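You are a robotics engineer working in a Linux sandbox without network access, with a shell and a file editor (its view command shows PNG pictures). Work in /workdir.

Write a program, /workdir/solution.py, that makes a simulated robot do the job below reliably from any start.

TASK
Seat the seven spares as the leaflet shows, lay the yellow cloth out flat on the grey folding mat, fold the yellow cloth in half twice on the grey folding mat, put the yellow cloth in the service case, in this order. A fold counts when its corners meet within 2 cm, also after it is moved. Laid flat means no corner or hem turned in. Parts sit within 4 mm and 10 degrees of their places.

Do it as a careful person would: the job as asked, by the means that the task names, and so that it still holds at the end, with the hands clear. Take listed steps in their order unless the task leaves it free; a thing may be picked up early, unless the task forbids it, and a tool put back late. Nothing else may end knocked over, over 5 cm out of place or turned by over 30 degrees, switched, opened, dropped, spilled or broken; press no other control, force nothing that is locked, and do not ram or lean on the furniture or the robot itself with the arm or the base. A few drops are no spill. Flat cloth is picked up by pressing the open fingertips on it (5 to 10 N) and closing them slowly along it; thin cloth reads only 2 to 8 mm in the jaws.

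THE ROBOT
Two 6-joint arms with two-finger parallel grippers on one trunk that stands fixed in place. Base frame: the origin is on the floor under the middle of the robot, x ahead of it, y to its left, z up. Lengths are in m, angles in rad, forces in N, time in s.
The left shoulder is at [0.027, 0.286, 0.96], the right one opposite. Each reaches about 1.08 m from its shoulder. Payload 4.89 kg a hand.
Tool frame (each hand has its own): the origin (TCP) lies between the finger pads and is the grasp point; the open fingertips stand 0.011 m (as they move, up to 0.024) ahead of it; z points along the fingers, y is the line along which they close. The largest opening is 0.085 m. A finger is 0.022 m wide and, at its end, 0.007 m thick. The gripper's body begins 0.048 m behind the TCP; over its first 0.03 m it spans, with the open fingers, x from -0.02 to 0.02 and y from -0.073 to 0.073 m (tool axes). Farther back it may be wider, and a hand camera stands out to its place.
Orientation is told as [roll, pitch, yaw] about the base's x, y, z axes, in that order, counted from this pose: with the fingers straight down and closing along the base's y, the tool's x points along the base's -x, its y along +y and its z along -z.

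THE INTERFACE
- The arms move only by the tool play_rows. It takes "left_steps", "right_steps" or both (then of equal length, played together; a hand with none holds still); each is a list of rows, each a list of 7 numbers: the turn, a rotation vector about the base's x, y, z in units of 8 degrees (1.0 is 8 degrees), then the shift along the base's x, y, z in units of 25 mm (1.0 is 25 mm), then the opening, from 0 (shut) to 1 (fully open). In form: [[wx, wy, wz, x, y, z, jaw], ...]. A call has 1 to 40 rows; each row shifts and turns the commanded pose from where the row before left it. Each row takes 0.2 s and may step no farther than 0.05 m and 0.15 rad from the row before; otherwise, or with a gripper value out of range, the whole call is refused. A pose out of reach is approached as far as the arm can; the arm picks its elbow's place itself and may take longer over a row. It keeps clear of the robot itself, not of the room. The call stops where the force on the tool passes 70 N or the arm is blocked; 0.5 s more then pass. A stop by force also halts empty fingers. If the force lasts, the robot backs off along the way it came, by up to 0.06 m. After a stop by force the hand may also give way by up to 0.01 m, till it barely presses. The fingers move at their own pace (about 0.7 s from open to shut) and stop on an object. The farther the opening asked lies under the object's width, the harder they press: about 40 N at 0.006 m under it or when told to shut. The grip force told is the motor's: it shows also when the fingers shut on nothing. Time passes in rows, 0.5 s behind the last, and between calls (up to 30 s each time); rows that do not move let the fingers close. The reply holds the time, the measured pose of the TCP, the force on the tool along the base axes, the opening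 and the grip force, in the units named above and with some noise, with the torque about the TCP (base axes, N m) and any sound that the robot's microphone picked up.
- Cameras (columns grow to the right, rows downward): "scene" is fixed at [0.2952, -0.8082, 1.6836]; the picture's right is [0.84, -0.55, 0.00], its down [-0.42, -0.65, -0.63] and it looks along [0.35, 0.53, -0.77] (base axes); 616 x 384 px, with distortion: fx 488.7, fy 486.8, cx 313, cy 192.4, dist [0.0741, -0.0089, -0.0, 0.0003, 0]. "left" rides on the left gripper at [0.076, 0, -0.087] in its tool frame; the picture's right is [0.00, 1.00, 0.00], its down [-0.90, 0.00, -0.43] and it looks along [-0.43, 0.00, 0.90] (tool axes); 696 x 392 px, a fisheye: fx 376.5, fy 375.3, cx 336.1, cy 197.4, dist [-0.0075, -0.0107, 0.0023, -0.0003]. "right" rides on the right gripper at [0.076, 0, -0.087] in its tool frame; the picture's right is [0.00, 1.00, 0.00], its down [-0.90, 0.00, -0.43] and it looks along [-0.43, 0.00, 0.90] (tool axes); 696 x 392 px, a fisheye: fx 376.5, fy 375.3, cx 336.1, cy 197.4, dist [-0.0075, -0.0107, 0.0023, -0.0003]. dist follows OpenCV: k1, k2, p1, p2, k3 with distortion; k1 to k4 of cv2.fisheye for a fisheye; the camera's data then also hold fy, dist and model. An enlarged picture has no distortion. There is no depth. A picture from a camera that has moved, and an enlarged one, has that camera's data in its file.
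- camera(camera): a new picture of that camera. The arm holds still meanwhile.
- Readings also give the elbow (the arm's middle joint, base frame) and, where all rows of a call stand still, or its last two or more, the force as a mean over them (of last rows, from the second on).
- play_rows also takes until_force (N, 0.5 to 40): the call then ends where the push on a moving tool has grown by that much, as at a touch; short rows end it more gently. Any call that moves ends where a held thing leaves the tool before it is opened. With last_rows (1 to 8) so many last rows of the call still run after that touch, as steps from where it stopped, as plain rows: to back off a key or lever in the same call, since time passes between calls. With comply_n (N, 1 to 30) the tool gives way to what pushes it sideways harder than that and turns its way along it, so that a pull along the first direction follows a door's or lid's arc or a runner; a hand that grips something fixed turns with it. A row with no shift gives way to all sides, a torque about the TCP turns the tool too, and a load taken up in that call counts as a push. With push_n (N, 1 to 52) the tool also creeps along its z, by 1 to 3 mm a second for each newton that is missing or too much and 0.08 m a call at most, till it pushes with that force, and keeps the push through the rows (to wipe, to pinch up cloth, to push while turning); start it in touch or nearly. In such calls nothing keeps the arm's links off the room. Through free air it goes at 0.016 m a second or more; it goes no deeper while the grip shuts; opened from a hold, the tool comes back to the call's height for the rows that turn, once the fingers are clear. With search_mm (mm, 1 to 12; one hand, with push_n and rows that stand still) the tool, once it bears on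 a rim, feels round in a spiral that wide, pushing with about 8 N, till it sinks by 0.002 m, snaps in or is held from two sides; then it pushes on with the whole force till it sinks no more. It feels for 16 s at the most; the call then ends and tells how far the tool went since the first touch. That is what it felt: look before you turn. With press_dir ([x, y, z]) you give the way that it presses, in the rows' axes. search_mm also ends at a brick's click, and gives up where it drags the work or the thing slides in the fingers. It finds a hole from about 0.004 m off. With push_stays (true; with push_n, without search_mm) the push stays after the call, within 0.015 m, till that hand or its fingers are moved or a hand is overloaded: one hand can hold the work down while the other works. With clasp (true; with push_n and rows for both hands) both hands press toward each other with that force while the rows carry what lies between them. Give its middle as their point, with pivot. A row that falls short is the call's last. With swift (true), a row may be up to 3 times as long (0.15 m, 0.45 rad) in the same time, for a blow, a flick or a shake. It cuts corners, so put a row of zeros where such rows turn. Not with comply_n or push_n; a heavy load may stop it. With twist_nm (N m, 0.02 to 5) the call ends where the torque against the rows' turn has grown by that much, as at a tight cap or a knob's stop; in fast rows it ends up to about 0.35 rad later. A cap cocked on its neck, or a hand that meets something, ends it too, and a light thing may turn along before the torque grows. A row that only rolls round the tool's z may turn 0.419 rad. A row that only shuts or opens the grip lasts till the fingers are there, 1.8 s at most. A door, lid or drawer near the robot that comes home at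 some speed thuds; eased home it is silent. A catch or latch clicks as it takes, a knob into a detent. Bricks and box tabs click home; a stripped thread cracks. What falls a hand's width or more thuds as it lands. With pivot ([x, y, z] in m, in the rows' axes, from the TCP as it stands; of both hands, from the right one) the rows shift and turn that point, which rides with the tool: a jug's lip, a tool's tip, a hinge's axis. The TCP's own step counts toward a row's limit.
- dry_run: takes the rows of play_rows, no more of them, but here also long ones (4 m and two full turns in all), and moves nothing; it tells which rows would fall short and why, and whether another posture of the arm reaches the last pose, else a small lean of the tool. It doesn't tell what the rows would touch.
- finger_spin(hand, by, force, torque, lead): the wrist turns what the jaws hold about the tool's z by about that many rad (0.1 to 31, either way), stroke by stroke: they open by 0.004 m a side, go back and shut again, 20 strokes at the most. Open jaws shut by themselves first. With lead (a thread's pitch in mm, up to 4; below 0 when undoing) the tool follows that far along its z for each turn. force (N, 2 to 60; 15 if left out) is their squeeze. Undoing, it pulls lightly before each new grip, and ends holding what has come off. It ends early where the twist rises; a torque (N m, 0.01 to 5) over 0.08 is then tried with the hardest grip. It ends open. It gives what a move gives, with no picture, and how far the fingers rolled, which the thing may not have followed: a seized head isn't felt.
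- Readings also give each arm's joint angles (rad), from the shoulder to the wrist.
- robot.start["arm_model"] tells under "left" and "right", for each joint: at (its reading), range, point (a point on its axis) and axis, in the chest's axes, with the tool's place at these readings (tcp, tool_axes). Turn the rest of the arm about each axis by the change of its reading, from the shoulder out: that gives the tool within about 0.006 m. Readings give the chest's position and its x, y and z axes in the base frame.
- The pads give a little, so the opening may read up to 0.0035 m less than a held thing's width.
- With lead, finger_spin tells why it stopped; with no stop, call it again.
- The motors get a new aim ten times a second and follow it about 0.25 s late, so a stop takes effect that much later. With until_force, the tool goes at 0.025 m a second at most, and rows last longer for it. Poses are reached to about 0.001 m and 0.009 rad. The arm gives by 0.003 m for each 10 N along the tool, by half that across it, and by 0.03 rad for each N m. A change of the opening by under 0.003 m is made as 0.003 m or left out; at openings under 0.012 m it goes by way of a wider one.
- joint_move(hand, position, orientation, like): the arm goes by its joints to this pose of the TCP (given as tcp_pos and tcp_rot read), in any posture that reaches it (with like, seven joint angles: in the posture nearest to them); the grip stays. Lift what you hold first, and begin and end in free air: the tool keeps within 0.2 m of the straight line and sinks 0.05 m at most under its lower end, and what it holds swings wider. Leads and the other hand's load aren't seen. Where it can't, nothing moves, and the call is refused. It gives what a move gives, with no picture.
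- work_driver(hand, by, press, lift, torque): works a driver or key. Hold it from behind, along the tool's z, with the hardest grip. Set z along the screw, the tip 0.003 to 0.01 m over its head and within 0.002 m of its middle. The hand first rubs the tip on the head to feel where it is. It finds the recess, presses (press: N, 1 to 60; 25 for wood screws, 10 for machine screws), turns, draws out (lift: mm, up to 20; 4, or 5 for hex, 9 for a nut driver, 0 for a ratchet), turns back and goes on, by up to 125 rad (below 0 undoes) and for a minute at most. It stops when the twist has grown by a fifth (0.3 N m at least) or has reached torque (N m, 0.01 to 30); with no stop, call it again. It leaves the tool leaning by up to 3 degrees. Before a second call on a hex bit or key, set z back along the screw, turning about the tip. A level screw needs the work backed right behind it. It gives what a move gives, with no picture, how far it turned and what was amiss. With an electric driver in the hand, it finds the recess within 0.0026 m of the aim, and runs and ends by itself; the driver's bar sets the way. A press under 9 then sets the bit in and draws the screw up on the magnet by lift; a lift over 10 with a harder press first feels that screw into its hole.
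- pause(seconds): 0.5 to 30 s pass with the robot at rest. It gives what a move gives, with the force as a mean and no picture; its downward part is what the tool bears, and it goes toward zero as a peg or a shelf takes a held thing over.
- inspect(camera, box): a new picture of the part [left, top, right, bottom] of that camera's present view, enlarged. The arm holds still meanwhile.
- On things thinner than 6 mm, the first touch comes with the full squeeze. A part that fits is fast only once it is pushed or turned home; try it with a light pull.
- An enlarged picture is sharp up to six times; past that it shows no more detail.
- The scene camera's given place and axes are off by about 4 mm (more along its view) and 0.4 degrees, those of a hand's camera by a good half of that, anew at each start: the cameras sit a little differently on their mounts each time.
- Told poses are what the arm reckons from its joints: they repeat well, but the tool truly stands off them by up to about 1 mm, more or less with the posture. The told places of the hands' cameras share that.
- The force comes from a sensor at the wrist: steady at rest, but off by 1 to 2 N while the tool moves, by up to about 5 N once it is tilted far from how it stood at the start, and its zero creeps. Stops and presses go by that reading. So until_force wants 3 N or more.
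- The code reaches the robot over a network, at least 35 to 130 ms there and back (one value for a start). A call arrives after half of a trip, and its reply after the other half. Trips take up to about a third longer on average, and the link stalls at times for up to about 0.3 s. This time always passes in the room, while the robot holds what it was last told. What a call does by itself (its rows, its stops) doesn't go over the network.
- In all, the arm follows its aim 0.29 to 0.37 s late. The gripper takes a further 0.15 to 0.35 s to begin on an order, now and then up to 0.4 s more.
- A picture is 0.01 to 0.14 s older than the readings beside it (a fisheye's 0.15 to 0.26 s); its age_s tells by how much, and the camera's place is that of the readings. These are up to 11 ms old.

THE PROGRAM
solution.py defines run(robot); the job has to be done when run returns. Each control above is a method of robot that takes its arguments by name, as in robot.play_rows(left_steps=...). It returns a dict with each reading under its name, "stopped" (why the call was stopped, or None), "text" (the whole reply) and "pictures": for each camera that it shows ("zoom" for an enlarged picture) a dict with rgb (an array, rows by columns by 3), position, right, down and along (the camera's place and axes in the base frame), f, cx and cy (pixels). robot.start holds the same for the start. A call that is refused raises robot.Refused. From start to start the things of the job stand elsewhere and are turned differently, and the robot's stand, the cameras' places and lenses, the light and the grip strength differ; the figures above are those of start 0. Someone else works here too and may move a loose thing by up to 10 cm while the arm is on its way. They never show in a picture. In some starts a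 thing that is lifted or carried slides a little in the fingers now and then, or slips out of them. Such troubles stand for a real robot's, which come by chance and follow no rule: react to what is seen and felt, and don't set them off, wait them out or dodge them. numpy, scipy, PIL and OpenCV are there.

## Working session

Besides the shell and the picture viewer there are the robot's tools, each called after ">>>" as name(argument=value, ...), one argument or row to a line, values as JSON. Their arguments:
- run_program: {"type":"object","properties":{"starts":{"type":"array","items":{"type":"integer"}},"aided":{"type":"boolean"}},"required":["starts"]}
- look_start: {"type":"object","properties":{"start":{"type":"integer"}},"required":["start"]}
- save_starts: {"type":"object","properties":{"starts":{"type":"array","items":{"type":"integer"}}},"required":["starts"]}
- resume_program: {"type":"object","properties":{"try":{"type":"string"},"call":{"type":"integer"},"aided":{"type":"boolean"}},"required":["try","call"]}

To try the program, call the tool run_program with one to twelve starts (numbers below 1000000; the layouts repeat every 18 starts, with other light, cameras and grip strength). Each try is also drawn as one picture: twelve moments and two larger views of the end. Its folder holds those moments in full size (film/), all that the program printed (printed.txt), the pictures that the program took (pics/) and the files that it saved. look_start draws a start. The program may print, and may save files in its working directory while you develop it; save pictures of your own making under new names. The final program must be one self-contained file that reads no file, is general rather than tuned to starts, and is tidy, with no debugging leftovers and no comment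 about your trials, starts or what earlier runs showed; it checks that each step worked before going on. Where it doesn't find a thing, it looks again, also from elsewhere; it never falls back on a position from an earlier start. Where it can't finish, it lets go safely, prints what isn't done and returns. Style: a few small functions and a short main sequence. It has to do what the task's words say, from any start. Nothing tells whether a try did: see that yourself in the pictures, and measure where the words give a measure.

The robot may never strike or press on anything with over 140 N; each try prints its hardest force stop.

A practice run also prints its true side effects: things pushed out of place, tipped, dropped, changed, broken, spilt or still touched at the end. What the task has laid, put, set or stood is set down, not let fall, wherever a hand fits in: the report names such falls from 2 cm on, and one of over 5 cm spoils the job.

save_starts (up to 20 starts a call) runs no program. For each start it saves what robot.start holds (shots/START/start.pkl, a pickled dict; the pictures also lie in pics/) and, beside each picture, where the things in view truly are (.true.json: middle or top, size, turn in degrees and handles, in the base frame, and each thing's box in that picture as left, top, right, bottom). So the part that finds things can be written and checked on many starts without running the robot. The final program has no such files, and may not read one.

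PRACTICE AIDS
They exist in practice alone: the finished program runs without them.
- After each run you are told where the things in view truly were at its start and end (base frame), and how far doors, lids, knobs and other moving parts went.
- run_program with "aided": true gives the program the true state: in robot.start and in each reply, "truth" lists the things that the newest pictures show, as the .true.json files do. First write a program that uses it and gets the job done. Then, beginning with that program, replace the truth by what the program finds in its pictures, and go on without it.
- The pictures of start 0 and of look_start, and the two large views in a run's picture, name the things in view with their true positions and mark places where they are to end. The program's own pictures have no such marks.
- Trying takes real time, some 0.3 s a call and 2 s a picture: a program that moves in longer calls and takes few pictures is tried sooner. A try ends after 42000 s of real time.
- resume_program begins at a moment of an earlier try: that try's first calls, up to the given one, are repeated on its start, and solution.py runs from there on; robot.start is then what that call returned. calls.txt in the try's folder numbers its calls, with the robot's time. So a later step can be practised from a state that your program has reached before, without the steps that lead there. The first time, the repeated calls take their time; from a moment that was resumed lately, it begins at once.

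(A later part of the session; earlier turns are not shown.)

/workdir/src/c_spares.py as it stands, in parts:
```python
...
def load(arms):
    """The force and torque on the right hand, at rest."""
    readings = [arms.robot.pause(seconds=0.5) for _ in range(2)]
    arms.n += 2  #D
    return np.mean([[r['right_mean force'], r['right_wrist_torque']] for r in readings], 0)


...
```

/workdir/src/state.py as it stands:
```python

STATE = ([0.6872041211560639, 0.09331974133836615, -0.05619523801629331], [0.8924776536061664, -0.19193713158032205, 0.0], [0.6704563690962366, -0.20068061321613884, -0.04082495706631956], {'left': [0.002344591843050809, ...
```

```bash
cd /workdir; cat src/c_spares.py
```

```text
# ---------------------------------------------------------------- finding the mat, the case and the spares

# Per spare, in m: radius, height, width between the pads, height of the fingertips over its foot.
SPARES = {'filter': (0.012, 0.049, 0.024, 0.027), 'grease': (0.020, 0.045, 0.040, 0.024),
          'oil': (0.015, 0.085, 0.030, 0.030), 'shock': (0.010, 0.061, 0.016, 0.034),
          'relay': (0.019, 0.044, 0.028, 0.024), 'cup': (0.015, 0.043, 0.014, 0.026)}
# Its bands from foot to top, in mm: from, to, radius, colour.
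BANDS = {'filter': [(0, 8, 12, 'black'), (8, 41, 11.5, 'amber'), (41, 49, 12, 'black')],
         'grease': [(0, 34, 19.7, 'white'), (34, 45, 20, 'black')],
         'oil': [(0, 20, 15, 'white'), (20, 46, 15, 'red'), (46, 55, 13, 'white'), (61, 70, 8.4, 'red')],
         'shock': [(0, 28, 8, 'black'), (33, 45, 8, 'black'), (55, 61, 6, 'white')],
         'relay': [(0, 7, 14, 'black'), (7, 44, 13.5, 'orange')],
         'cup': [(0, 26, 13.5, 'blue'), (26, 38, 8.3, 'brown')]}
LOOKS = {
    ('filter', 'upright'): [(45, circle(12), 'edge', 2), (49, circle(7), 'dark', 1), (25, circle(9), 'green', -1),
                            (49, circle(17), 'dark', -0.4), (49, circle(4), 'pale', -1)],
    ('grease', 'upright'): [(40, circle(20), 'edge', 1.5), (45, circle(16), 'grey', 1), (45, circle(4), 'pale', 0.5),
                            (20, circle(16), 'green', -1), (45, circle(16), 'pale', -0.7)],
    ('oil', 'upright'): [(48, circle(15), 'edge', 1), (67, circle(8.4), 'edge', 1), (70, circle(6), 'red', 1),
                         (53, circle(12.5), 'pale', 0.6), (20, circle(11), 'green', -1)],
    ('shock', 'upright'): [(58, circle(6), 'edge', 2), (61, circle(3.5), 'pale', 1), (61, circle(9), 'pale', -0.7),
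                           (20, circle(5), 'green', -1), (20, circle(6), 'brown', -1), (20, circle(6), 'blue', -1)],
    ('relay', 'upright'): [(43, box(13.4, 13.4), 'edge', 2), (44, box(10, 10), 'orange', 1),
                           (22, circle(10), 'green', -1), (30, circle(28), 'orange', -0.4)],
    ('cup', 'upright'): [(19, circle(14), 'edge', 1), (43, circle(4.3), 'edge', 0.5), (19, circle(12), 'blue', 1.2),
                         (37, circle(5), 'blue', -0.6), (37, circle(5), 'green', -1)],
    ('grease', 'inverted'): [(42, circle(19.7), 'edge', 2), (45, circle(15), 'pale', 1), (45, circle(5), 'dark', -1)],
    ('relay', 'inverted'): [(42, box(14, 14), 'edge', 2), (44, box(10, 10), 'dark', 1), (44, box(18, 18), 'dark', -1)]}


def lying_looks(name):
    """Marks of a spare on its side, about its middle, with its top toward +x."""
    axis, middle = max(band[2] for band in BANDS[name]), SPARES[name][1] * 500
    marks = []
    for a, b, r, colour in BANDS[name]:
        a, b, top = a - middle, b - middle, axis + 0.95 * r
        sides = [np.vstack([stroke((a, y), (b, y)) for y in (-out, out)]) for out in (r, r + 5)]
        ends = np.vstack([stroke((x, -0.6 * r), (x, 0.6 * r)) for x in (a, b)])
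        marks += [(top if name == 'relay' else axis, sides[0], 'edge', (b - a) / 25), (top, ends, 'edge', 0.7),
                  (top, box(0.35 * (b - a), 0.55 * r, (a + b) / 2), colour, 1), (axis, sides[1], colour, -0.4)]
    return marks


LOOKS.update({(name, 'lying'): lying_looks(name) for name in SPARES})
LOOKS['cup', 'lying'][0] = (14, stroke((-19, -14), (-19, 14)), 'blue', 1)
LOOKS['cup', 'lying'] += [(14, box(17, 18, -8), 'blue', -1)]
LOOKS['grease', 'lying'] += [(38, box(3, 14, 17), 'white', -1), (38, box(14, 12, -6), 'white', 1)]
# The leaflet's order, with each pocket's place on the case (mm) and its outline.
POCKETS = [('filter', (122.5, -62), circle(13.4)), ('grease', (119.5, 0), circle(21.4)),
           ('oil', (122.5, 62), circle(16.4)), ('shock', (64.5, -24), circle(9.4)),
           ('relay', (64.5, 23), box(15.4, 15.4)), ('cup', (66.5, -69), circle(16.4)), ('cup', (66.5, 69), circle(16.4))]
FOAM = [(19, shape + np.r_[spot, 0, 0] / 1000, 'rim', 1) for _, spot, shape in POCKETS]
CASE = [(22, box(152, 96), 'edge', 2), (10, box(70, 70, -59), 'orange', 1),
        (19, stroke((94, -80), (94, 80)), 'dark', 1), (0, box(175, 119), 'orange', -1)]
MAT = [(2, box(178, 178), 'edge', 1), (2, box(165, 165), 'grey', 1), (2, box(165, 165), 'green', -0.5),
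       (0, box(190, 190), 'green', 0.5)]
LEAFLET = [(0, stroke((0, -210), (0, 210)), 'edge', 1), (10, stroke((4, -205), (4, 205)), 'pale', 1),
           (0, stroke((-12, -200), (-12, 200)), 'pale', -0.7), (0, stroke((-12, -200), (-12, 200)), 'green', 0.5),
           *[(10, stroke((4, y - 8), (4, y + 8)), 'pale', 0.2 if abs(y) < 210 else -0.3) for y in (-220, -200, 200, 220)]]
MAT_TOP, CASE_FLOOR, FOAM_TOP = TABLE + 0.002, TABLE + 0.004, TABLE + 0.019
Spare = namedtuple('Spare', 'name pose state floor sure', defaults=('upright', TABLE, True))


def search(arms, hand, marks, name, near=None):
    """Find a large thing from high up, from elsewhere if the first view does not show it."""
    side = 1 if hand == 'left' else -1
    for x, y in (0.42, 0.25), (0.6, 0.2), (0.5, 0.45), (0.55, 0.02):
        arms.go(hand, dict(p=[x, side * y, TABLE + 0.46], yaw=0))
        mid, reach = (np.array([x + 0.2, side * y]), 0.45) if near is None else (near, 0.2)
        score, pose = locate([arms.look(hand)], marks, mid, reach, 0.003, range(-30, 31, 3))
        log('   search', name, score, pose)  #D
        if score > 0.6:
            return pose
    raise Unfinished(f'the {name} was not found')


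def find_mat(arms):
    """Find the mat and calibrate the left camera on its corners."""
    mat = search(arms, 'left', MAT, 'folding mat')
    pics = [arms.view('left', np.r_[mat[:2], MAT_TOP], 0.27, height, yaw, back=0.06)
            for height, yaw in ((0.36, 0), (0.36, 90), (0.22, 90), (0.22, -90), (0.36, -90))]
    _, mat = locate(pics, MAT[:1], mat, 0.015, 0.001, mat[2] + np.arange(-3, 3.1, 0.5))
    corners = [((2, np.vstack([stroke((-15 * a, 0), (-70 * a, 0)), stroke((0, -15 * b), (0, -70 * b))]), 'edge', 1),
                0.1775 * np.array([a, b])) for a in (1, -1) for b in (1, -1)]
    arms.mount['left'], mat = calibrate(pics, corners, mat, 0.0004)
    log('   mat', mat, [t['top'] for t in arms.thing('mat')])  #D
    return mat


def pocket(k, case):
    return np.r_[placed(np.divide(POCKETS[k][1], 1000), case), case[2]]


def foam_view(arms, case, height=0.17, yaw=0):
    return arms.view('right', np.r_[placed([0.094, 0], case), FOAM_TOP], 0.12, height, yaw, back=0)


def sight_case(pic, case, filled=0):
    """The case's pose from its rim and empty pockets, or None if they are not about where they were."""
    marks = FOAM[filled:] + [(24, box(152, 96), 'edge', 1)]
    score, rough = locate([pic], marks, case, 0.03, 0.0008, case[2] + np.arange(-6, 6.1, 1))
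    _, pose = locate([pic], marks, rough, 0.003, 0.00025, rough[2] + np.arange(-1.2, 1.3, 0.2))
    log('   case', round(score, 2), pose)  #D
    return pose if score > 0.4 else None


def find_case(arms, filled=0, case=None):
    """The case's pose; it is searched for if it is not where it last stood."""
    for yaw in 0, -90, 90, 0:
        rough = search(arms, 'right', CASE, 'service case') if case is None else case
        case = sight_case(foam_view(arms, rough, yaw=yaw), rough, filled)
        if case is not None:
            return case
    raise Unfinished('the pockets of the case were not found')


def calibrate_on_case(arms, case):
    pics = [foam_view(arms, case, height, yaw) for height, yaw in ((0.14, 0), (0.14, -90), (0.28, -90), (0.28, 90), (0.14, 90))]
    landmarks = [((19, shape, 'rim', 1), np.divide(spot, 1000)) for _, spot, shape in POCKETS]
    arms.mount['right'], case = calibrate(pics, landmarks, case, 0.0002)
    return case


def floor_at(places, scene):
    """The height of what a spare would lie on."""
    x, y = np.moveaxis(local(places, scene.case), -1, 0)
    in_case, on_mat = (abs(x) < 0.152) & (abs(y) < 0.096), abs(local(places, scene.mat)).max(-1) < 0.178
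    return np.select([in_case & (x > 0.035), in_case, on_mat], [FOAM_TOP, CASE_FLOOR, MAT_TOP], TABLE)


def off_limits(places, scene):
    """Where no loose spare can be: the leaflet, which has pictures of them, and the pockets already filled."""
    x, y = np.moveaxis(local(places, scene.leaflet), -1, 0)
    filled = [norm(places - pocket(k, scene.case)[:2]) < 0.012 for k in range(scene.filled)]
    return np.any([(x > -0.008) & (abs(y) < 0.228 + np.clip(x, 0, 0.06)), *filled], 0)


def turns_of(name, state, step):
    return np.arange(0, 360 if state == 'lying' else 90 if name == 'relay' else 1, step)


def spot_spares(arms, scene, mid, names, fallen=False):
    """Likely places of the named spares, best first, from three views round mid; fallen also seeks toppled ones."""
    pics = [arms.view('right', np.r_[mid + [dx, dy], TABLE], 0.27, 0.38, yaw, 5)
            for dx, dy, yaw in ((0.04, 0.05, 55), (-0.04, 0, 0), (0.04, -0.02, -55))]
    pickle.dump((pics, mid, scene.case, names, arms.truth), open('fs_%03d.pkl' % arms.n, 'wb'))  #D
    half, px = (0.27, 0.0015) if fallen else (0.36, 0.0012)
    places = grid(mid, half, px)
    floors = floor_at(places, scene)
    on_table = match(pics, [(0, circle(30), 'green', 1)], mid, half, px)[0] > 0.3
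    free = (on_table | fallen & (floors > TABLE)) & ~off_limits(places, scene)
    scores = {name: np.max([match(pics, marks, mid, half, px, turns_of(*kind, 15), floor).max(0) * (abs(floors - floor) < 0.01)
                            for kind, marks in LOOKS.items() if kind[0] == name and (fallen or kind[1] == 'upright')
                            for floor in (TABLE, FOAM_TOP)[:1 + fallen]], 0) for name in set(names)}
    found, names = [], list(names)
    while names:
        name = max(names, key=lambda name: (scores[name] * free).max())
        best = np.unravel_index((scores[name] * free).argmax(), free.shape)
        log('   spare', name, scores[name][best].round(2), places[best])  #D
        if (scores[name] * free)[best] > (0.3 if fallen else 0.4):
            found.append(Spare(name, np.r_[places[best], 0]))
            free &= norm(places - places[best]) > 0.025
        names.remove(name)
    return found


def filter_heading(pics, pose, floor):
    """Where a lying filter's top points: only at its foot a groove dims the end of the yellow paper."""
    strip = placed(np.dstack(np.meshgrid(np.arange(-0.021, 0.021, 0.0001), np.linspace(-0.003, 0.003, 20))), pose)
    vote = 0
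    for pic in pics:
        yellow = np.nan_to_num(sample(pic, strip, floor + 0.0235).mean(0) @ [1, 0, -1])
        paper = yellow[yellow >= 0.3 * np.median(yellow)]
        vote += paper[-10:-2].mean() / paper[-30:-15].mean() - paper[2:10].mean() / paper[15:30].mean()
    log('   filter vote', vote)  #D
    return pose[2] + 180 * (vote < 0)


def examine(arms, scene, name, at):
    """The named spare near a point, exactly, from two close views; None if it is not there."""
    for _ in range(2):
        pics = [arms.view('right', np.r_[at[:2], TABLE + 0.03], 0.075, 0.17, yaw, back=0) for yaw in (-50, 50)]
        under = float(floor_at(at[:2], scene))
        fits = [(*locate(pics, marks, at, 0.03, 0.001, turns_of(*kind, 10), floor), kind, floor) for kind, marks in LOOKS.items()
                for floor in {under, min(under, CASE_FLOOR) if kind[1] == 'upright' else under}]
        score, pose, kind, floor = max(fits, key=lambda fit: fit[0] + 0.12 * (fit[2][0] == name))
        log('   examine', arms.n, name, pose, floor, ['%s %s %.2f' % (*f[2], f[0]) for f in sorted(fits, key=lambda f: -f[0])[:3]], [((t['centre'][:2] - pose[:2]) * 1000, t['tilt']) for t in arms.thing(name) if norm(t['centre'][:2] - pose[:2]) < 0.04])  #D
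        if kind[0] != name or score < 0.4 or off_limits(pose[:2], scene):
            return None
        if norm(pose[:2] - at[:2]) < 0.015 and floor_at(pose[:2], scene) == under:
            break
        at = pose
    turns = pose[2] + np.arange(-7.5, 7.6, 1.5) if len(turns_of(*kind, 10)) > 1 else (0,)
    _, pose = locate(pics, LOOKS[kind], pose, 0.002, 0.00025, turns, floor)
    if kind[1] != 'upright': pickle.dump((pics, name, kind, pose, floor, arms.truth), open('ex_%03d.pkl' % arms.n, 'wb'))  #D
    if kind == ('filter', 'lying'):
        pose[2] = filter_heading(pics, pose, floor)
    return Spare(name, pose, kind[1], floor, score > 0.55 or floor == TABLE)


def tries_at(at, failures):
    return sum(norm(at[:2] - failure[:2]) < 0.008 for failure in failures)


def find_spare(arms, scene, name, guesses, failures):
    """A spare at a guessed place or wherever it has got to, but not where three attempts have failed."""
    areas = [guess[:2] for guess in guesses[:1]]
    areas += list(placed([[0.03, -0.23], [0.03, 0.1], [0.03, -0.5], [0.28, -0.3], [0.03, 0.4]], scene.case))
    wider = (spare.pose for mid in areas for spare in spot_spares(arms, scene, mid, [name] * 4, fallen=True))
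    for at in chain(guesses, wider):
        spare = tries_at(at, failures) < 3 and examine(arms, scene, name, at)
        if spare and tries_at(spare.pose, failures) < 3:
            return spare
    raise Unfinished(f'the {name} was not found')


# ---------------------------------------------------------------- seating the spares

DROP = []  #D
def grip_height(name, floor):
    return floor + SPARES[name][3] + tip_ahead(SPARES[name][2])


def obstacles(scene):
    """Points (x, y, z) on the case's walls, the leaflet and the other spares."""
    walls = [np.linspace((x, -0.094), (x, 0.094), 40) for x in (-0.15, 0.035, 0.15)]
    walls += [np.linspace((-0.15, y), (0.15, y), 60) for y in (-0.094, 0.094)]
    points = [(*at, TABLE + 0.024) for at in placed(np.vstack(walls), scene.case)]
    points += [(*placed([0.36 * z, y], scene.leaflet), TABLE + z) for z in (0.03, 0.08, 0.14) for y in np.linspace(-0.22, 0.22, 45)]
    seated = [Spare(POCKETS[k][0], pocket(k, scene.case), floor=CASE_FLOOR) for k in range(scene.filled)]
    for name, pose, _, floor, _ in scene.loose + seated:
        radius, height = SPARES[name][:2]
        for r, z in (radius, min(height, 0.024 if name == 'cup' else 0.058)), (0.008, height):
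            points += [(*pose[:2] + r * along(a), floor + z) for a in range(0, 360, 20)]
    return np.array(points)


def clearance(at, yaw, opening, tips, scene):
    """The least room round the open hand with its fingertips at height tips, up to 2 cm."""
    points = obstacles(scene)
    points = points[points[:, 2] > tips]
    x, y = abs(local(points, np.r_[at[:2], yaw])).T
    up = points[:, 2] - tips
    out = np.minimum(0.073, opening / 2 + np.interp(up, [0, 0.02, 0.04, 0.06], [0.008, 0.011, 0.026, 0.05]))
    return np.maximum(x - np.interp(up, [0.025, 0.04], [0.012, 0.02]), y - out).min(initial=0.02)


def best_yaw(spare, gap, scene):
    """The hand's yaw with the most room round a standing spare."""
    _, _, width, tips = SPARES[spare.name]
    yaws = wrap(spare.pose[2], 90) + np.array([-90, 0, 90]) if spare.name == 'relay' else np.arange(-90, 91, 10)
    return max(yaws[abs(yaws) < 105],
               key=lambda yaw: clearance(spare.pose, yaw, width + gap, spare.floor + tips - 0.003, scene) - 2e-5 * abs(yaw))


def holds(arms, name):
    return abs(arms.width('right') - SPARES[name][2]) < 0.0045


def let_go(arms, gap=0.01):
    arms.go('right', dict(w=min(OPEN, arms.width('right') + gap)))
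    arms.go('right', dict(by=[0, 0, 0.09]), step=0.02)


def lower(arms, at, z, **goal):
    """Lower the right hand until it feels something; gives how far over z that is."""
    arms.go('right', dict(p=[*at, z - 0.011], **goal), step=0.002, until_force=4)
    return arms.pos('right')[2] - z


def pick(arms, spare, scene):
    """Grip a standing spare, checking on the way down that it is still there; tells whether it is in the hand."""
    name, pose, _, floor, _ = spare
    _, height, width, _ = SPARES[name]
    arms.go('right', dict(p=[*pose[:2], TABLE + 0.15], yaw=best_yaw(spare, 0.018, scene), w=width + 0.018),
            dict(p=[*pose[:2], floor + min(height, 0.055) + 0.03]), step=0.03)
    pic = arms.look('right', np.r_[pose[:2], floor + 0.04], 0.04)
    still_there, _ = locate([pic], LOOKS[name, 'upright'], pose, 0.004, 0.0004, (pose[2],), floor)
    log('   still %.2f' % still_there)  #D
    if still_there > 0.15 and arms.go('right', dict(p=[*pose[:2], grip_height(name, floor)]), step=0.005, until_force=5):
        arms.go('right', dict(w=width - 0.012))
        arms.say('grip', 'right')  #D
        if holds(arms, name):
            return True
    let_go(arms)
    return False


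def carry(arms, to, yaw, scene, radius, below):
    """Carry a spare that ends below under the hand over a point, as low as may be; tells whether it is still held."""
    start, points, width = arms.pos('right')[:2], obstacles(scene), arms.width('right')

    def needed(via):
        path = np.vstack([np.linspace(start, via, 40), np.linspace(via, to, 40)])
        gap = norm(points[:, None, :2] - path).min(1)
        return max([TABLE + 0.024 + below, *points[gap < radius + 0.006, 2] + below,
                    *points[gap < width / 2 + 0.03, 2] + tip_ahead(width)]) + 0.012

    via = min([(start + to) / 2 + r * along(a) for r in (0, 0.04, 0.08) for a in range(90, 271, 45)], key=needed)
    z = needed(via)
    log('   carry foot %.3f' % (z - below - TABLE), via - (start + to) / 2)  #D
    for goal in dict(p=[*start, z]), dict(p=[*via, z], yaw=yaw), dict(p=[*to, z]):
        if not arms.go('right', goal, step=0.022) and arms.reading['stopped'] or arms.width('right') < arms.jaw['right'] + 0.004:
            arms.say('LOST', 'right')  #D
            return False
        if DROP and scene.filled not in DROP and np.random.default_rng(arms.n + int(start[0] * 1e5)).random() < (0.3 if goal['p'][0] == start[0] else 1):  #D
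            DROP.append(scene.filled); arms.go('right', dict(by=[*(to - via) * 0.6 * (arms.n % 3 > 0) * ('yaw' in goal), 0.005], tilt=(25, 10))); arms.go('right', dict(w=0.07)); arms.go('right', dict(by=[0, 0, 0.03], tilt=(0, 0))); return False  #D
    return True


def load(arms):
    """The force and torque on the right hand, at rest."""
    readings = [arms.robot.pause(seconds=0.5) for _ in range(2)]
    arms.n += 2  #D
    return np.mean([[r['right_mean force'], r['right_wrist_torque']] for r in readings], 0)


def insert(arms, name, at):
    """Lower the held spare into its pocket. Where it lands on the rim, the wrist's torque tells on which side."""
    z = grip_height(name, CASE_FLOOR)
    spots = at + np.array([r * along(a) for r, n in ((0, 1), (0.0017, 6), (0.0034, 12)) for a in np.arange(n) * 360 / n])
    odds = -norm(spots - at) / 0.002
    for _ in range(5):
        spot = spots[odds.argmax()]
        arms.go('right', dict(p=[*spot, z + 0.024]), step=0.015)
        free = load(arms)
        high = lower(arms, spot, z)
        arms.say('down %.1f' % (high * 1000), 'right')  #D
        if high > 0.003 and holds(arms, name):
            arms.move({'right': {}, 'n': 6}, push_n=7, push_stays=True)
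            force, torque = load(arms) - free
            contact = (np.array([-torque[1], torque[0]]) - (z - CASE_FLOOR) * force[:2]) / max(force[2], 5)
            arms.say('push %.1f' % ((arms.pos('right')[2] - z) * 1000), 'right'); log('     lever', contact * 1000)  #D
            if name == 'filter' or norm(contact) < 0.004:
                arms.move({'right': {}, 'n': 6}, push_n=25)
                arms.say('firm %.1f' % ((arms.pos('right')[2] - z) * 1000), 'right')  #D
            odds -= 10 * (norm(spots - spot) < 0.001) + (spots - spot) @ contact / (norm(spots - spot) + 0.001) / 0.005
        if not holds(arms, name) or arms.pos('right')[2] - z < 0.0095:
            return holds(arms, name)
    return False


def press_home(arms, name, at):
    """Press a spare to the floor of its pocket with the shut fingers; tells whether its top ends at the right height."""
    z = CASE_FLOOR + SPARES[name][1] + tip_ahead(0)
    arms.go('right', dict(p=[*at, z + 0.035], w=0), dict(p=[*at, z + 0.016]), step=0.015)
    high = lower(arms, at, z)
    for force in 20, 35, 50:
        arms.say('top %.1f' % (high * 1000), 'right')  #D
        if high > 0.0015:
            arms.move({'right': {}, 'n': 8}, push_n=force)
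            arms.go('right', dict(p=[*at, z + high + 0.003]))
            high = lower(arms, at, z)
        else: break  #D
    arms.go('right', dict(by=[0, 0, 0.06]), step=0.02)
    return -0.008 < high < 0.003


def seat(arms, spare, scene):
    """Bring a standing spare into the next pocket; tells whether it sits. If it will not go in, it is put back."""
    name, target = spare.name, pocket(scene.filled, scene.case)
    if norm(spare.pose[:2] - target[:2]) < 0.003 and spare.floor == CASE_FLOOR:
        return press_home(arms, name, target[:2])
    if not pick(arms, spare, scene):
        return False
    home_yaw, yaw = arms.angles('right')[0], best_yaw(Spare(name, target, floor=CASE_FLOOR), 0.01, scene)
    size = SPARES[name][0], grip_height(name, 0)
    inserted = carry(arms, target[:2], yaw, scene, *size) and insert(arms, name, target[:2])
    if not inserted and holds(arms, name) and carry(arms, spare.pose[:2], home_yaw, scene, *size):
        lower(arms, spare.pose[:2], grip_height(name, spare.floor))
    let_go(arms)
    return inserted and press_home(arms, name, target[:2])


def fetch(arms, spare, scene, bench, tries):
    """Lay a fallen spare along the bench, a free spot of the mat; tells whether the grip found it."""
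    name, pose, state, floor, _ = spare
    height, across = SPARES[name][1], max(band[2] for band in BANDS[name]) / 500
    tips = floor + (0.003 if state == 'lying' else height - 0.018)
    grips = [(placed([x * height, 0], pose), 0, across + 0.014) for x in (0, -0.2, 0.2, -0.45, 0.45)]
    if height < 0.07:
        length = height if state == 'lying' else across
        grips[3:3] = [(placed([0, y], pose), 90, length + 0.014) for y in (0, -0.008, 0.008)]
    grips.sort(key=lambda grip: -min(0.002, clearance(grip[0], pose[2] + grip[1], grip[2], tips + 0.003, scene)))
    at, turn, opening = grips[2 * tries]
    arms.go('right', dict(p=[*at, TABLE + 0.15], yaw=wrap(pose[2] + turn + 25, 180) - 25, w=opening), dict(p=[*at, tips + 0.06]))
    arms.go('right', dict(p=[*at, tips + tip_ahead(opening - 0.02)]), step=0.004, until_force=5)
    z = arms.pos('right')[2] - floor
    arms.go('right', dict(w=0))
    arms.say('fetch', 'right')  #D
    gripped = arms.width('right') > 0.006
    if gripped and carry(arms, bench[:2], bench[2] + turn, scene, height / 2 + norm(at - pose[:2]), z):
        arms.go('right', dict(p=[*bench[:2], MAT_TOP + z + 0.02]), step=0.02)
        lower(arms, bench[:2], MAT_TOP + z)
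    let_go(arms, 0.016)
    return gripped


def roll_over(arms, spare, yaw):
    """Turn a spare on the bench by a quarter turn: an inverted one onto its side, a lying one onto its foot."""
    name, pose, state, _, _ = spare
    radius, height, _, _ = SPARES[name]
    if state == 'lying':
        yaw, ahead, before, after = 35 + wrap(pose[2] - 35), 0.034 - height / 2, max(0.026, radius + 0.008), 0.034
    else:
        ahead, before, after = 0.012, 0.036, radius + 0.012
    at = placed([ahead, 0], np.r_[pose[:2], yaw])
    arms.go('right', dict(p=[*at, TABLE + 0.12], yaw=yaw, w=2 * radius + 0.02), dict(tilt=(-50, 0)),
            dict(p=[*at, MAT_TOP + before + 0.04], tilt=(-50, 0)))
    arms.go('right', dict(p=[*at, MAT_TOP + before], tilt=(-50, 0)), step=0.004, until_force=5)
    arms.go('right', dict(w=0))
    arms.say('roll', 'right')  #D
    arms.go('right', dict(by=[0, 0, 0.025]), dict(p=[*at, MAT_TOP + after + 0.018], tilt=(40, 0)), step=0.015)
    lower(arms, at, MAT_TOP + after, tilt=(40, 0))
    arms.say('rolled', 'right')  #D
    let_go(arms, 0.03)
    arms.go('right', dict(p=[*at, TABLE + 0.15]))


def seat_next(arms, scene):
    """Seat the leaflet's next spare; if it has fallen over, it is first stood up on the mat."""
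    names = [name for name, _, _ in POCKETS[scene.filled:]]
    bench = placed([-0.07, -0.055], scene.mat)
    bench = np.r_[bench, heading(bench - ARM_ROOT['right'][:2]) - 95]
    guesses, failures, stale = [], [], all(other.name != names[0] for other in scene.loose)
    for attempt in range(18):
        if stale:
            scene.loose, stale = spot_spares(arms, scene, placed([0.03, -0.23], scene.case), names), False
        spare = find_spare(arms, scene, names[0], guesses + [other.pose for other in scene.loose if other.name == names[0]], failures)
        scene.loose = [other for other in scene.loose if norm(other.pose[:2] - spare.pose[:2]) > 0.02]
        period = 180 if spare.state == 'lying' else 90 if spare.name == 'relay' else 1
        if spare.state == 'upright':
            sits = seat(arms, spare, scene)
            log('SEAT', scene.filled, spare.name, attempt, sits)  #D
            guesses, stale, scene.filled = [arms.pos('right')], True, scene.filled + sits
            scene.case = find_case(arms, scene.filled, scene.case)
            if sits:
                return
            failures += [spare.pose] * (1 if spare.sure else 2)
            continue
        if norm(spare.pose[:2] - bench[:2]) < 0.04 and abs(wrap(spare.pose[2] - bench[2], period)) < 11:
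            roll_over(arms, spare, bench[2])
        elif not fetch(arms, spare, scene, bench, tries_at(spare.pose, failures)):
            failures += [spare.pose] * (1 if spare.sure else 2)
        guesses = [arms.pos('right')]
    raise Unfinished(f'the {names[0]} could not be seated')


def survey(arms):
    """Find the mat, the leaflet and the case, and calibrate both hand cameras on them."""
    arms.move({hand: dict(by=[0, 0, TABLE + 0.46 - arms.pos(hand)[2]]) for hand in HANDS})
    arms.park('right')
    mat = find_mat(arms)
    arms.park('left')
    case = calibrate_on_case(arms, find_case(arms))
    leaflet = search(arms, 'right', LEAFLET, 'leaflet', placed([0.36, 0.03], case))
    return SimpleNamespace(mat=mat, leaflet=leaflet, case=case, loose=[], filled=0)
```

```bash
cd /workdir; cat src/m_z2.py; cat src/m_z1.py; cat dev/state.py; cat dev/zs.py; cat dev/tail.py; ls runs | tail -20; ls runs/040_start5 | head -50; cat start0/pics/000_scene.true.json 2>/dev/null | head -100
```

```text
def arch(arms, hand, tip, yaw, at, span, close, reopen=True):
    out = closing_way(yaw, tip)
    def goal(w, z=0.001):
        return {hand: tips_at(hand, tip.at - out * (at + 0.0035 + w / 2), MAT_TOP + z, yaw, w)}
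    g = goal(span)
    arms.move({hand: {**g[hand], 'p': g[hand]['p'] + [*-0.016 * out, 0.03]}}, each([hand], 3), {hand: {**g[hand], 'p': g[hand]['p'] + [*-0.012 * out, 0.016]}, 'n': 2}, {**raised(g, 0.001), 'n': 4}, step=0.02)
    arms.move(each([hand], 4), {**goal(span - close), 'n': 5}, each([hand], 3), push_n=7)
    snap(arms, hand, np.r_[tip.at - 0.02 * tip.out, 0.75], 0.04, 'arch%d' % (close * 1000))
    if reopen: arms.move({**goal(span), 'n': 5}, each([hand], 3), push_n=7)
    arms.move(each([hand], 3, by=[0, 0, 0.05]))
    snap(arms, hand, np.r_[tip.at - 0.02 * tip.out, 0.75], 0.04, 'done%d' % (close * 1000))


def run(robot):
    arms, scene = resumed(robot, STATE)
    cloth = find_cloth(arms, scene, scene.mat)
    found = flaws(cloth)
    tip = found[0]; hand = 'right'
    yaw, cost = hand_yaw(hand, tip, 0, scene); yaw = heading(tip.out) + 90
    stand_by(arms, 'left', scene)
    iron(arms, {hand: tip}, {hand: yaw}, 1)
    snap(arms, hand, np.r_[tip.at - 0.02 * tip.out, 0.75], 0.04, 'iron')
    g = {hand: tips_at(hand, tip.at - tip.out * 0.025, MAT_TOP + 0.001, yaw, 0.02)}
    arms.move({hand: {**g[hand], 'p': g[hand]['p'] + [*-0.016 * tip.out, 0.03]}}, each([hand], 3), {hand: {**g[hand], 'p': g[hand]['p'] + [*-0.012 * tip.out, 0.016]}, 'n': 2}, {**raised(g, 0.001), 'n': 4})
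    arms.move(each([hand], 4), push_n=10, push_stays=True)
    snap(arms, hand, np.r_[tip.at - 0.02 * tip.out, 0.75], 0.04, 'held')
    robot.pause(seconds=20)
    arms.move(each([hand], 3, by=[0, 0, 0.05]))
    snap(arms, hand, np.r_[tip.at - 0.02 * tip.out, 0.75], 0.04, 'long')
    for close in 0.005, 0.01, 0.016:
        arch(arms, hand, tip, yaw, 0.008, 0.036, close)
    stand_by(arms, 'right', scene)
    tip = found[1]; hand = 'left'; yaw = heading(tip.out) - 90
    hover(arms, {hand: tips_at(hand, tip.at - 0.03 * tip.out, MAT_TOP, yaw, 0.036)})
    for close in 0.006, 0.014:
        arch(arms, hand, tip, yaw, 0.012, 0.036, close)
    cloth = find_cloth(arms, scene, scene.mat)
    flaws(cloth)


def run(robot):
    arms, scene = resumed(robot, STATE)
    cloth = find_cloth(arms, scene, scene.mat)
    found = flaws(cloth)
    for tip in corner_tips(cloth):
        tip = min(found + [tip._replace(at=tip.at + 0.0001)], key=lambda t: norm(t.at - tip.at) - t.flaw)
        hand = 'left' if tip.at[1] > scene.mat[1] - 0.05 else 'right'
        yaw, cost = hand_yaw(hand, tip, arms.angles(hand)[0], scene)
        stand_by(arms, HANDS[hand == 'left'], scene)
        hover(arms, {hand: tips_at(hand, tip.at - 0.02 * tip.out, MAT_TOP - 0.025, yaw, 0.06)})
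        snap(arms, hand, np.r_[tip.at - 0.02 * tip.out, 0.75], 0.04, 'before')
        for force in 6, 20:
            iron(arms, {hand: tip}, {hand: yaw}, 1, force)
            snap(arms, hand, np.r_[tip.at - 0.02 * tip.out, 0.75], 0.04, 'after%d' % force)
    cloth = find_cloth(arms, scene, scene.mat)
    flaws(cloth)
import pickle, sys, numpy as np
m = pickle.load(open('runs/%s/scene.pkl' % sys.argv[1], 'rb'))
open('src/state.py', 'w').write('\nSTATE = %r\n' % ((m[0].tolist(), m[1].tolist(), m[2].tolist(), {h: v.tolist() for h, v in m[3].items()}),))
import sys, re, ast, numpy as np
for s in sys.argv[2:]:
    print('==', s); ev = ''
    for l in open('runs/%s_start%s/log.txt' % (sys.argv[1], s)):
        m = re.match(r'   cloth (\d+) (\w+) area (\S+) (\S+) (.*)', l)
        if m:
            if float(m[3]) > 0.88 and m[5] != 'None':
                C = np.array(ast.literal_eval(m[5])); mid = C.mean(0)
                names = [('n', 'f')[int(c[0] > mid[0])] + ('r', 'l')[int(c[1] > mid[1])] for c in C]
                print('  ', ev, m[1], m[4], ' '.join('%s%3d' % (n, round((c[2] - 0.743) * 1000)) for n, c in zip(names, C)), ' sides', (np.linalg.norm(C - np.roll(C, 1, 0), axis=1) * 1000).round().astype(int)); ev = ''
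            else: ev += '(%s)' % m[3][1:]
        elif ' laid     left' in l: ev += 'L'
        elif ' trailed' in l: ev += 'T'
        elif ' ironed' in l: ev += 'i'
        elif ' slid' in l: ev += 's'
        elif 'held thing left' in l and 'STOPPED' in l: ev += '!'
        elif l.startswith('FLAT'): break
import sys, glob
sys.path.insert(0, 'dev'); from sheet import sheet
import cv2, numpy as np
run, n = sys.argv[1], int(sys.argv[2]); files = []
for s in sys.argv[3:]:
    f = sorted(glob.glob('runs/%s_start%s/sv_*.jpg' % (run, s)))[-n:]
    ims = []
    for x in f:
        im = cv2.resize(cv2.imread(x), (360, 360), interpolation=cv2.INTER_AREA); cv2.putText(im, s + ':' + x.split('sv_')[1][:-4], (3, 22), 0, 0.8, (255, 255, 255), 2); ims.append(im)
    files += [np.zeros((360, 360, 3), np.uint8)] * (n - len(ims)) + ims
sheet(files, n, min(300, 1800 // n))
032_start0
033_start0
034_start0
035_start0
036_start0
037_start0
038_start0
039_start17
040_start0
040_start1
040_start13
040_start14
040_start17
040_start2
040_start3
040_start5
040_start8
040_start9
041_start5
042_start5
calls.txt
film
film.png
log.txt
pics
printed.txt
scene.pkl
solution.py
sv_051_left.jpg
sv_051_left.pkl
sv_062_right.jpg
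sv_062_right.pkl
sv_079_left.jpg
sv_079_left.pkl
sv_098_left.jpg
sv_098_left.pkl
sv_119_left.jpg
sv_119_left.pkl
sv_138_left.jpg
sv_138_left.pkl
sv_159_left.jpg
sv_159_left.pkl
sv_175_left.jpg
sv_175_left.pkl
sv_191_right.jpg
sv_191_right.pkl
```

```bash
cd /workdir; for s in 0 1 2 3 5 8 9 13 14 17; do echo == $s; grep -E 'FLAT|FOLD|STOW|GAPS' runs/040_start$s/log.txt | cut -c1-150; done; python3 dev/zs.py 040 0 1 2 3 5 8 9 13 14 17; cat runs/040_start9/printed.txt | tail -30
```

```text
== 0
FLAT 281 591.3
   GAPS [7, 7, 268, 272, 271, 269] z [0. 3. 2. 0.] 0.51
   GAPS [48, 99, 220, 261, 179, 306] z [ 0. -2. -2.  0.] 0.32
FOLD1 315 True
FOLD2 318 False
STOW None 318 677.5
== 1
FLAT 219 464.6
   GAPS [275, 260, 5, 29, 280, 255] z [0. 1. 0. 8.] 0.51
   GAPS [275, 268, 43, 45, 263, 286] z [ 0.  7.  0. -1.] 0.57
FOLD1 247 True
   GAPS [162, 20, 46, 153, 146, 34] z [ 8.  7.  0. 15.] 0.32
   GAPS [173, 75, 55, 166, 164, 25] z [ 8.  4. -2. 15.] 0.36
FOLD2 290 True
STOW False 297 646.6
== 2
FLAT 153 302.0
   GAPS [267, 254, 11, 20, 274, 247] z [ 0. 12. 11.  4.] 0.5
   GAPS [268, 256, 13, 20, 276, 248] z [ 0. 12.  9.  4.] 0.5
FOLD1 185 True
   GAPS [172, 29, 176, 22, 26, 152] z [0. 0. 7. 3.] 0.34
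   GAPS [192, 26, 194, 21, 26, 172] z [0. 0. 6. 3.] 0.35
FOLD2 238 True
STOW False 245 522.8
== 3
FLAT 170 371.7
FOLD1 175 False
FOLD2 175 False
STOW None 175 379.1
== 5
FLAT 119 233.5
   GAPS [14, 16, 254, 269, 267, 255] z [ 2.  1. 14.  0.] 0.5
   GAPS [5, 17, 268, 268, 273, 263] z [ 0.  2. 14.  0.] 0.51
FOLD1 159 True
   GAPS [6, 18, 10, 25, 8, 22] z [22. 20. 15.  0.] 0.26
FOLD2 175 True
   GAPS [33, 9, 17, 27, 27, 23] z [ 7. 23. 11.  2.] 0.28
STOW True 191 401.2
== 8
FLAT 278 592.7
   GAPS [272, 253, 2, 20, 271, 254] z [0. 0. 2. 4.] 0.51
   GAPS [272, 257, 2, 19, 271, 258] z [0. 0. 2. 2.] 0.51
FOLD1 306 True
   GAPS [49, 29, 4, 23, 45, 32] z [25.  0.  3. 15.] 0.28
   GAPS [26, 48, 4, 35, 24, 49] z [21.  0.  2. 11.] 0.28
FOLD2 333 True
   GAPS [25, 44, 2, 38, 22, 46] z [21.  2.  4. 14.] 0.27
STOW True 349 754.4
== 9
FLAT 198 405.1
   GAPS [264, 271, 10, 10, 269, 266] z [8. 4. 8. 0.] 0.51
   GAPS [264, 271, 10, 9, 269, 266] z [8. 4. 8. 0.] 0.51
FOLD1 224 True
   GAPS [13, 17, 5, 6, 11, 19] z [ 5. 15. 13.  0.] 0.26
   GAPS [12, 14, 11, 5, 10, 17] z [ 4. 14. 11.  0.] 0.25
FOLD2 247 True
   GAPS [18, 15, 9, 5, 11, 21] z [ 7. 15. 14.  2.] 0.26
STOW True 263 553.5
== 13
FLAT 163 317.4
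   GAPS [270, 251, 4, 19, 267, 254] z [ 1. 11. 11.  6.] 0.51
   GAPS [271, 262, 93, 31, 252, 290] z [0. 9. 1. 2.] 0.59
FOLD1 195 True
   GAPS [22, 75, 50, 31, 49, 50] z [0. 3. 3. 5.] 0.3
   GAPS [24, 53, 37, 37, 55, 23] z [0. 5. 2. 0.] 0.33
FOLD2 230 True
   GAPS [29, 52, 29, 44, 56, 31] z [ 2.  8.  4. 32.] 0.31
STOW True 252 513.1
== 14
FLAT 395 836.3
   GAPS [9, 14, 272, 254, 265, 261] z [4. 6. 0. 9.] 0.48
   GAPS [26, 28, 263, 256, 281, 239] z [ 0.  8.  0. 10.] 0.51
FOLD1 431 True
   GAPS [174, 33, 172, 35, 31, 143] z [16.  9.  0. 10.] 0.32
   GAPS [167, 26, 169, 26, 29, 145] z [16.  4.  0.  7.] 0.33
FOLD2 470 True
   GAPS [156, 25, 162, 29, 31, 139] z [41.  9. 27. 21.] 0.3
STOW True 492 1067.1
== 17
FLAT 169 344.9
   GAPS [18, 27, 258, 270, 265, 265] z [ 0. 17. 22.  0.] 0.49
   GAPS [62, 25, 247, 270, 263, 252] z [ 0. -2. 22.  0.] 0.44
FOLD1 198 True
FOLD2 201 False
STOW None 201 423.6
== 0
   (.21)T(.36)(.42)T(.40)L 98 0.87 fl  6 nl  0 nr -1 fr  1  sides [216 255 269 268]
    124 0.88 fl 10 nl  0 nr -2 fr  0  sides [221 251 258 266]
    150 0.89 fl 12 nl  0 nr -1 fr  0  sides [225 250 259 266]
   s(.88)ii!iiii 186 0.9 fl  0 nl  0 nr  0 fr  0  sides [245 242 270 269]
   s 193 0.9 fl  0 nl  0 nr  0 fr  0  sides [240 243 269 270]
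   ii 206 0.9 fl  0 nl  0 nr  0 fr  0  sides [238 241 268 267]
   s 213 0.89 fl  0 nl  0 nr  0 fr  1  sides [239 245 259 271]
   iii!i 234 0.89 fl  0 nl  0 nr  0 fr  1  sides [240 241 265 272]
   L 253 0.99 nl  0 fl 12 fr 18 nr  0  sides [270 268 251 266]
   s 260 0.98 nl  0 fl 12 fr 15 nr  0  sides [270 264 252 268]
   iiii 281 0.98 nl  0 fl 10 fr  7 nr  0  sides [271 269 266 273]
== 1
   (.20)T(.32)(.34)T(.39)(.45)T(.50)L 120 0.87 nr  0 nl 19 fl 16 fr  1  sides [229 269 242 205]
   L 139 0.96 fr 21 fl  0 nl  0 nr  0  sides [266 246 265 272]
   s 146 0.95 fr 21 fl  0 nl  0 nr  0  sides [266 246 263 271]
   iiiiiii 179 0.91 fr  8 fl  0 nl  0 nr  0  sides [265 251 255 272]
   L 198 0.97 nr  0 nl 10 fl 17 fr 19  sides [260 273 249 225]
   iiii 219 0.99 nr  0 nl  7 fl 10 fr  5  sides [273 276 271 258]
== 2
   (.29)T(.38)(.40)T(.42)L(.77)L 117 0.92 nl 15 nr 18 fr  8 fl  1  sides [253 257 264 202]
   s 124 0.91 nl 15 nr 17 fr  6 fl  3  sides [244 255 264 205]
   iiiiii 153 0.97 nl  5 nr 13 fr  3 fl 13  sides [271 267 271 262]
== 3
   (.18)T(.33)(.36)T(.45)L 98 0.98 fl  0 nl  2 nr  0 fr  8  sides [256 270 273 266]
   iiii 119 0.98 fl  0 nl  2 nr  0 fr  0  sides [256 270 273 266]
   L 138 0.97 nl  0 fl 10 fr  9 nr  8  sides [262 261 253 264]
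   s 145 0.95 nl  0 fl  7 fr  8 nr  7  sides [262 252 250 265]
   iiii!i 170 1.0 nl  0 fl  0 fr  8 nr  8  sides [270 261 260 271]
== 5
   (.27)T(.54)L(.87)L 98 0.99 nr  4 fr 11 fl  0 nl  7  sides [267 253 249 263]
   iiii 119 0.99 nr  4 fr 17 fl  0 nl  0  sides [270 268 263 267]
== 8
   (.20)T(.35)(.36)T(.35)!L(.24)T(.33)(.37)T(.50)L 149 0.89 nr  0 nl  0 fl  0 fr 13  sides [249 273 256 219]
   L 168 0.97 fr 21 fl  9 nl  0 nr  0  sides [259 228 249 267]
   s 175 0.95 fr 21 fl  9 nl  0 nr  0  sides [258 232 245 260]
   iiii 196 0.97 fr 15 fl  9 nl  0 nr  0  sides [251 242 250 258]
   s 203 0.9 fr 13 fl 10 nl  0 nr  0  sides [238 235 234 264]
   iiiiii(.77)!L 257 0.99 nr  0 nl  0 fl  5 fr  5  sides [253 271 272 246]
   iiii 278 0.99 nr  0 nl  0 fl  6 fr 16  sides [263 272 272 258]
== 9
   (.24)T(.36)L(.80)L(.84)L(.71)T(.62)(.63)L(.85)L 177 1.0 fl  0 fr 12 nr  9 nl  0  sides [275 260 253 267]
   iiii 198 1.0 fl  0 fr 13 nr  8 nl  0  sides [275 267 262 271]
== 13
   (.27)T(.45)(.47)T(.38)(.41)T(.52)(.53)L 127 0.99 nl  1 nr 12 fr  2 fl 13  sides [259 264 260 257]
   s 134 0.96 nl  1 nr 12 fr  2 fl 13  sides [249 255 261 254]
   iiiiii! 163 0.96 nl  1 nr 12 fr  1 fl  8  sides [261 265 267 263]
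== 14
   (.19)!(.19)T(.19)(.22)T(.34)(.34)T(.34)L(.31)T(.56)(.57)L(.68)(.68)L(.69)T(.48)L(.86)L 278 1.0 nr  0 fr  5 fl  2 nl  0  sides [264 267 266 275]
   s 285 0.97 nr  0 fr  6 fl  4 nl  0  sides [258 257 261 274]
   iiii 306 0.98 nr  0 fr  0 fl  0 nl  0  sides [260 267 266 264]
   s 313 0.92 nr  0 fr  0 fl  0 nl  4  sides [261 263 262 250]
   ii!ii 334 0.93 nr  0 fr  0 fl  0 nl  4  sides [259 261 263 255]
   ii!ii 355 0.93 nr  0 fr  0 fl  0 nl  4  sides [259 261 261 257]
   L 374 0.97 fr 15 nr  7 nl  0 fl  8  sides [249 260 264 264]
   iiii 395 0.98 fr  9 nr  8 nl  0 fl  0  sides [263 270 271 270]
== 17
   (.21)T(.41)L(.32)T(.38)(.41)T(.60)L 129 0.88 nr  1 fr  0 fl 21 nl 10  sides [274 236 231 251]
   L 148 0.98 fr  3 nr  8 nl  0 fl  1  sides [262 266 270 267]
   iiii 169 0.98 fr  0 nr  8 nl  0 fl  0  sides [265 271 274 273]
```

```bash
cd /workdir; ls; ls shots | head -30; python3 - <<'E'
import json,glob
f=sorted(glob.glob('shots/0/*.true.json')+glob.glob('shots/0/pics/*.true.json')+glob.glob('pics/*.true.json'))
print(f[:5])
d=json.load(open(f[0]))
for t in (d if isinstance(d,list) else d.get('things',d)):
    if 'cloth' in str(t) or 'case' in str(t): print(t)
E
```

```text
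b.sh
build.sh
dev
pics
runs
shots
solution.py
src
start0
0
1
10
11
12
13
14
15
16
17
2
3
4
5
6
7
8
9
['shots/0/pics/000_left.true.json', 'shots/0/pics/000_right.true.json', 'shots/0/pics/000_scene.true.json']
{'name': 'yellow cloth', 'centre': [0.683, 0.315, 0.757], 'corners': [[0.703, 0.42, 0.754], [0.654, 0.404, 0.754], [0.639, 0.185, 0.741], [0.69, 0.181, 0.745]], 'top_z': 0.797, 'own_corners': [[0.713, 0.378, 0.741], [0.668, 0.319, 0.741], [0.639, 0.185, 0.741], [0.685, 0.328, 0.776]], 'lies_open': 0.21, 'box': [376, 110, 575, 207]}
{'name': 'case', 'top': [0.611, -0.3, 0.744], 'size': [0.184, 0.184], 'yaw': -90.0}
```

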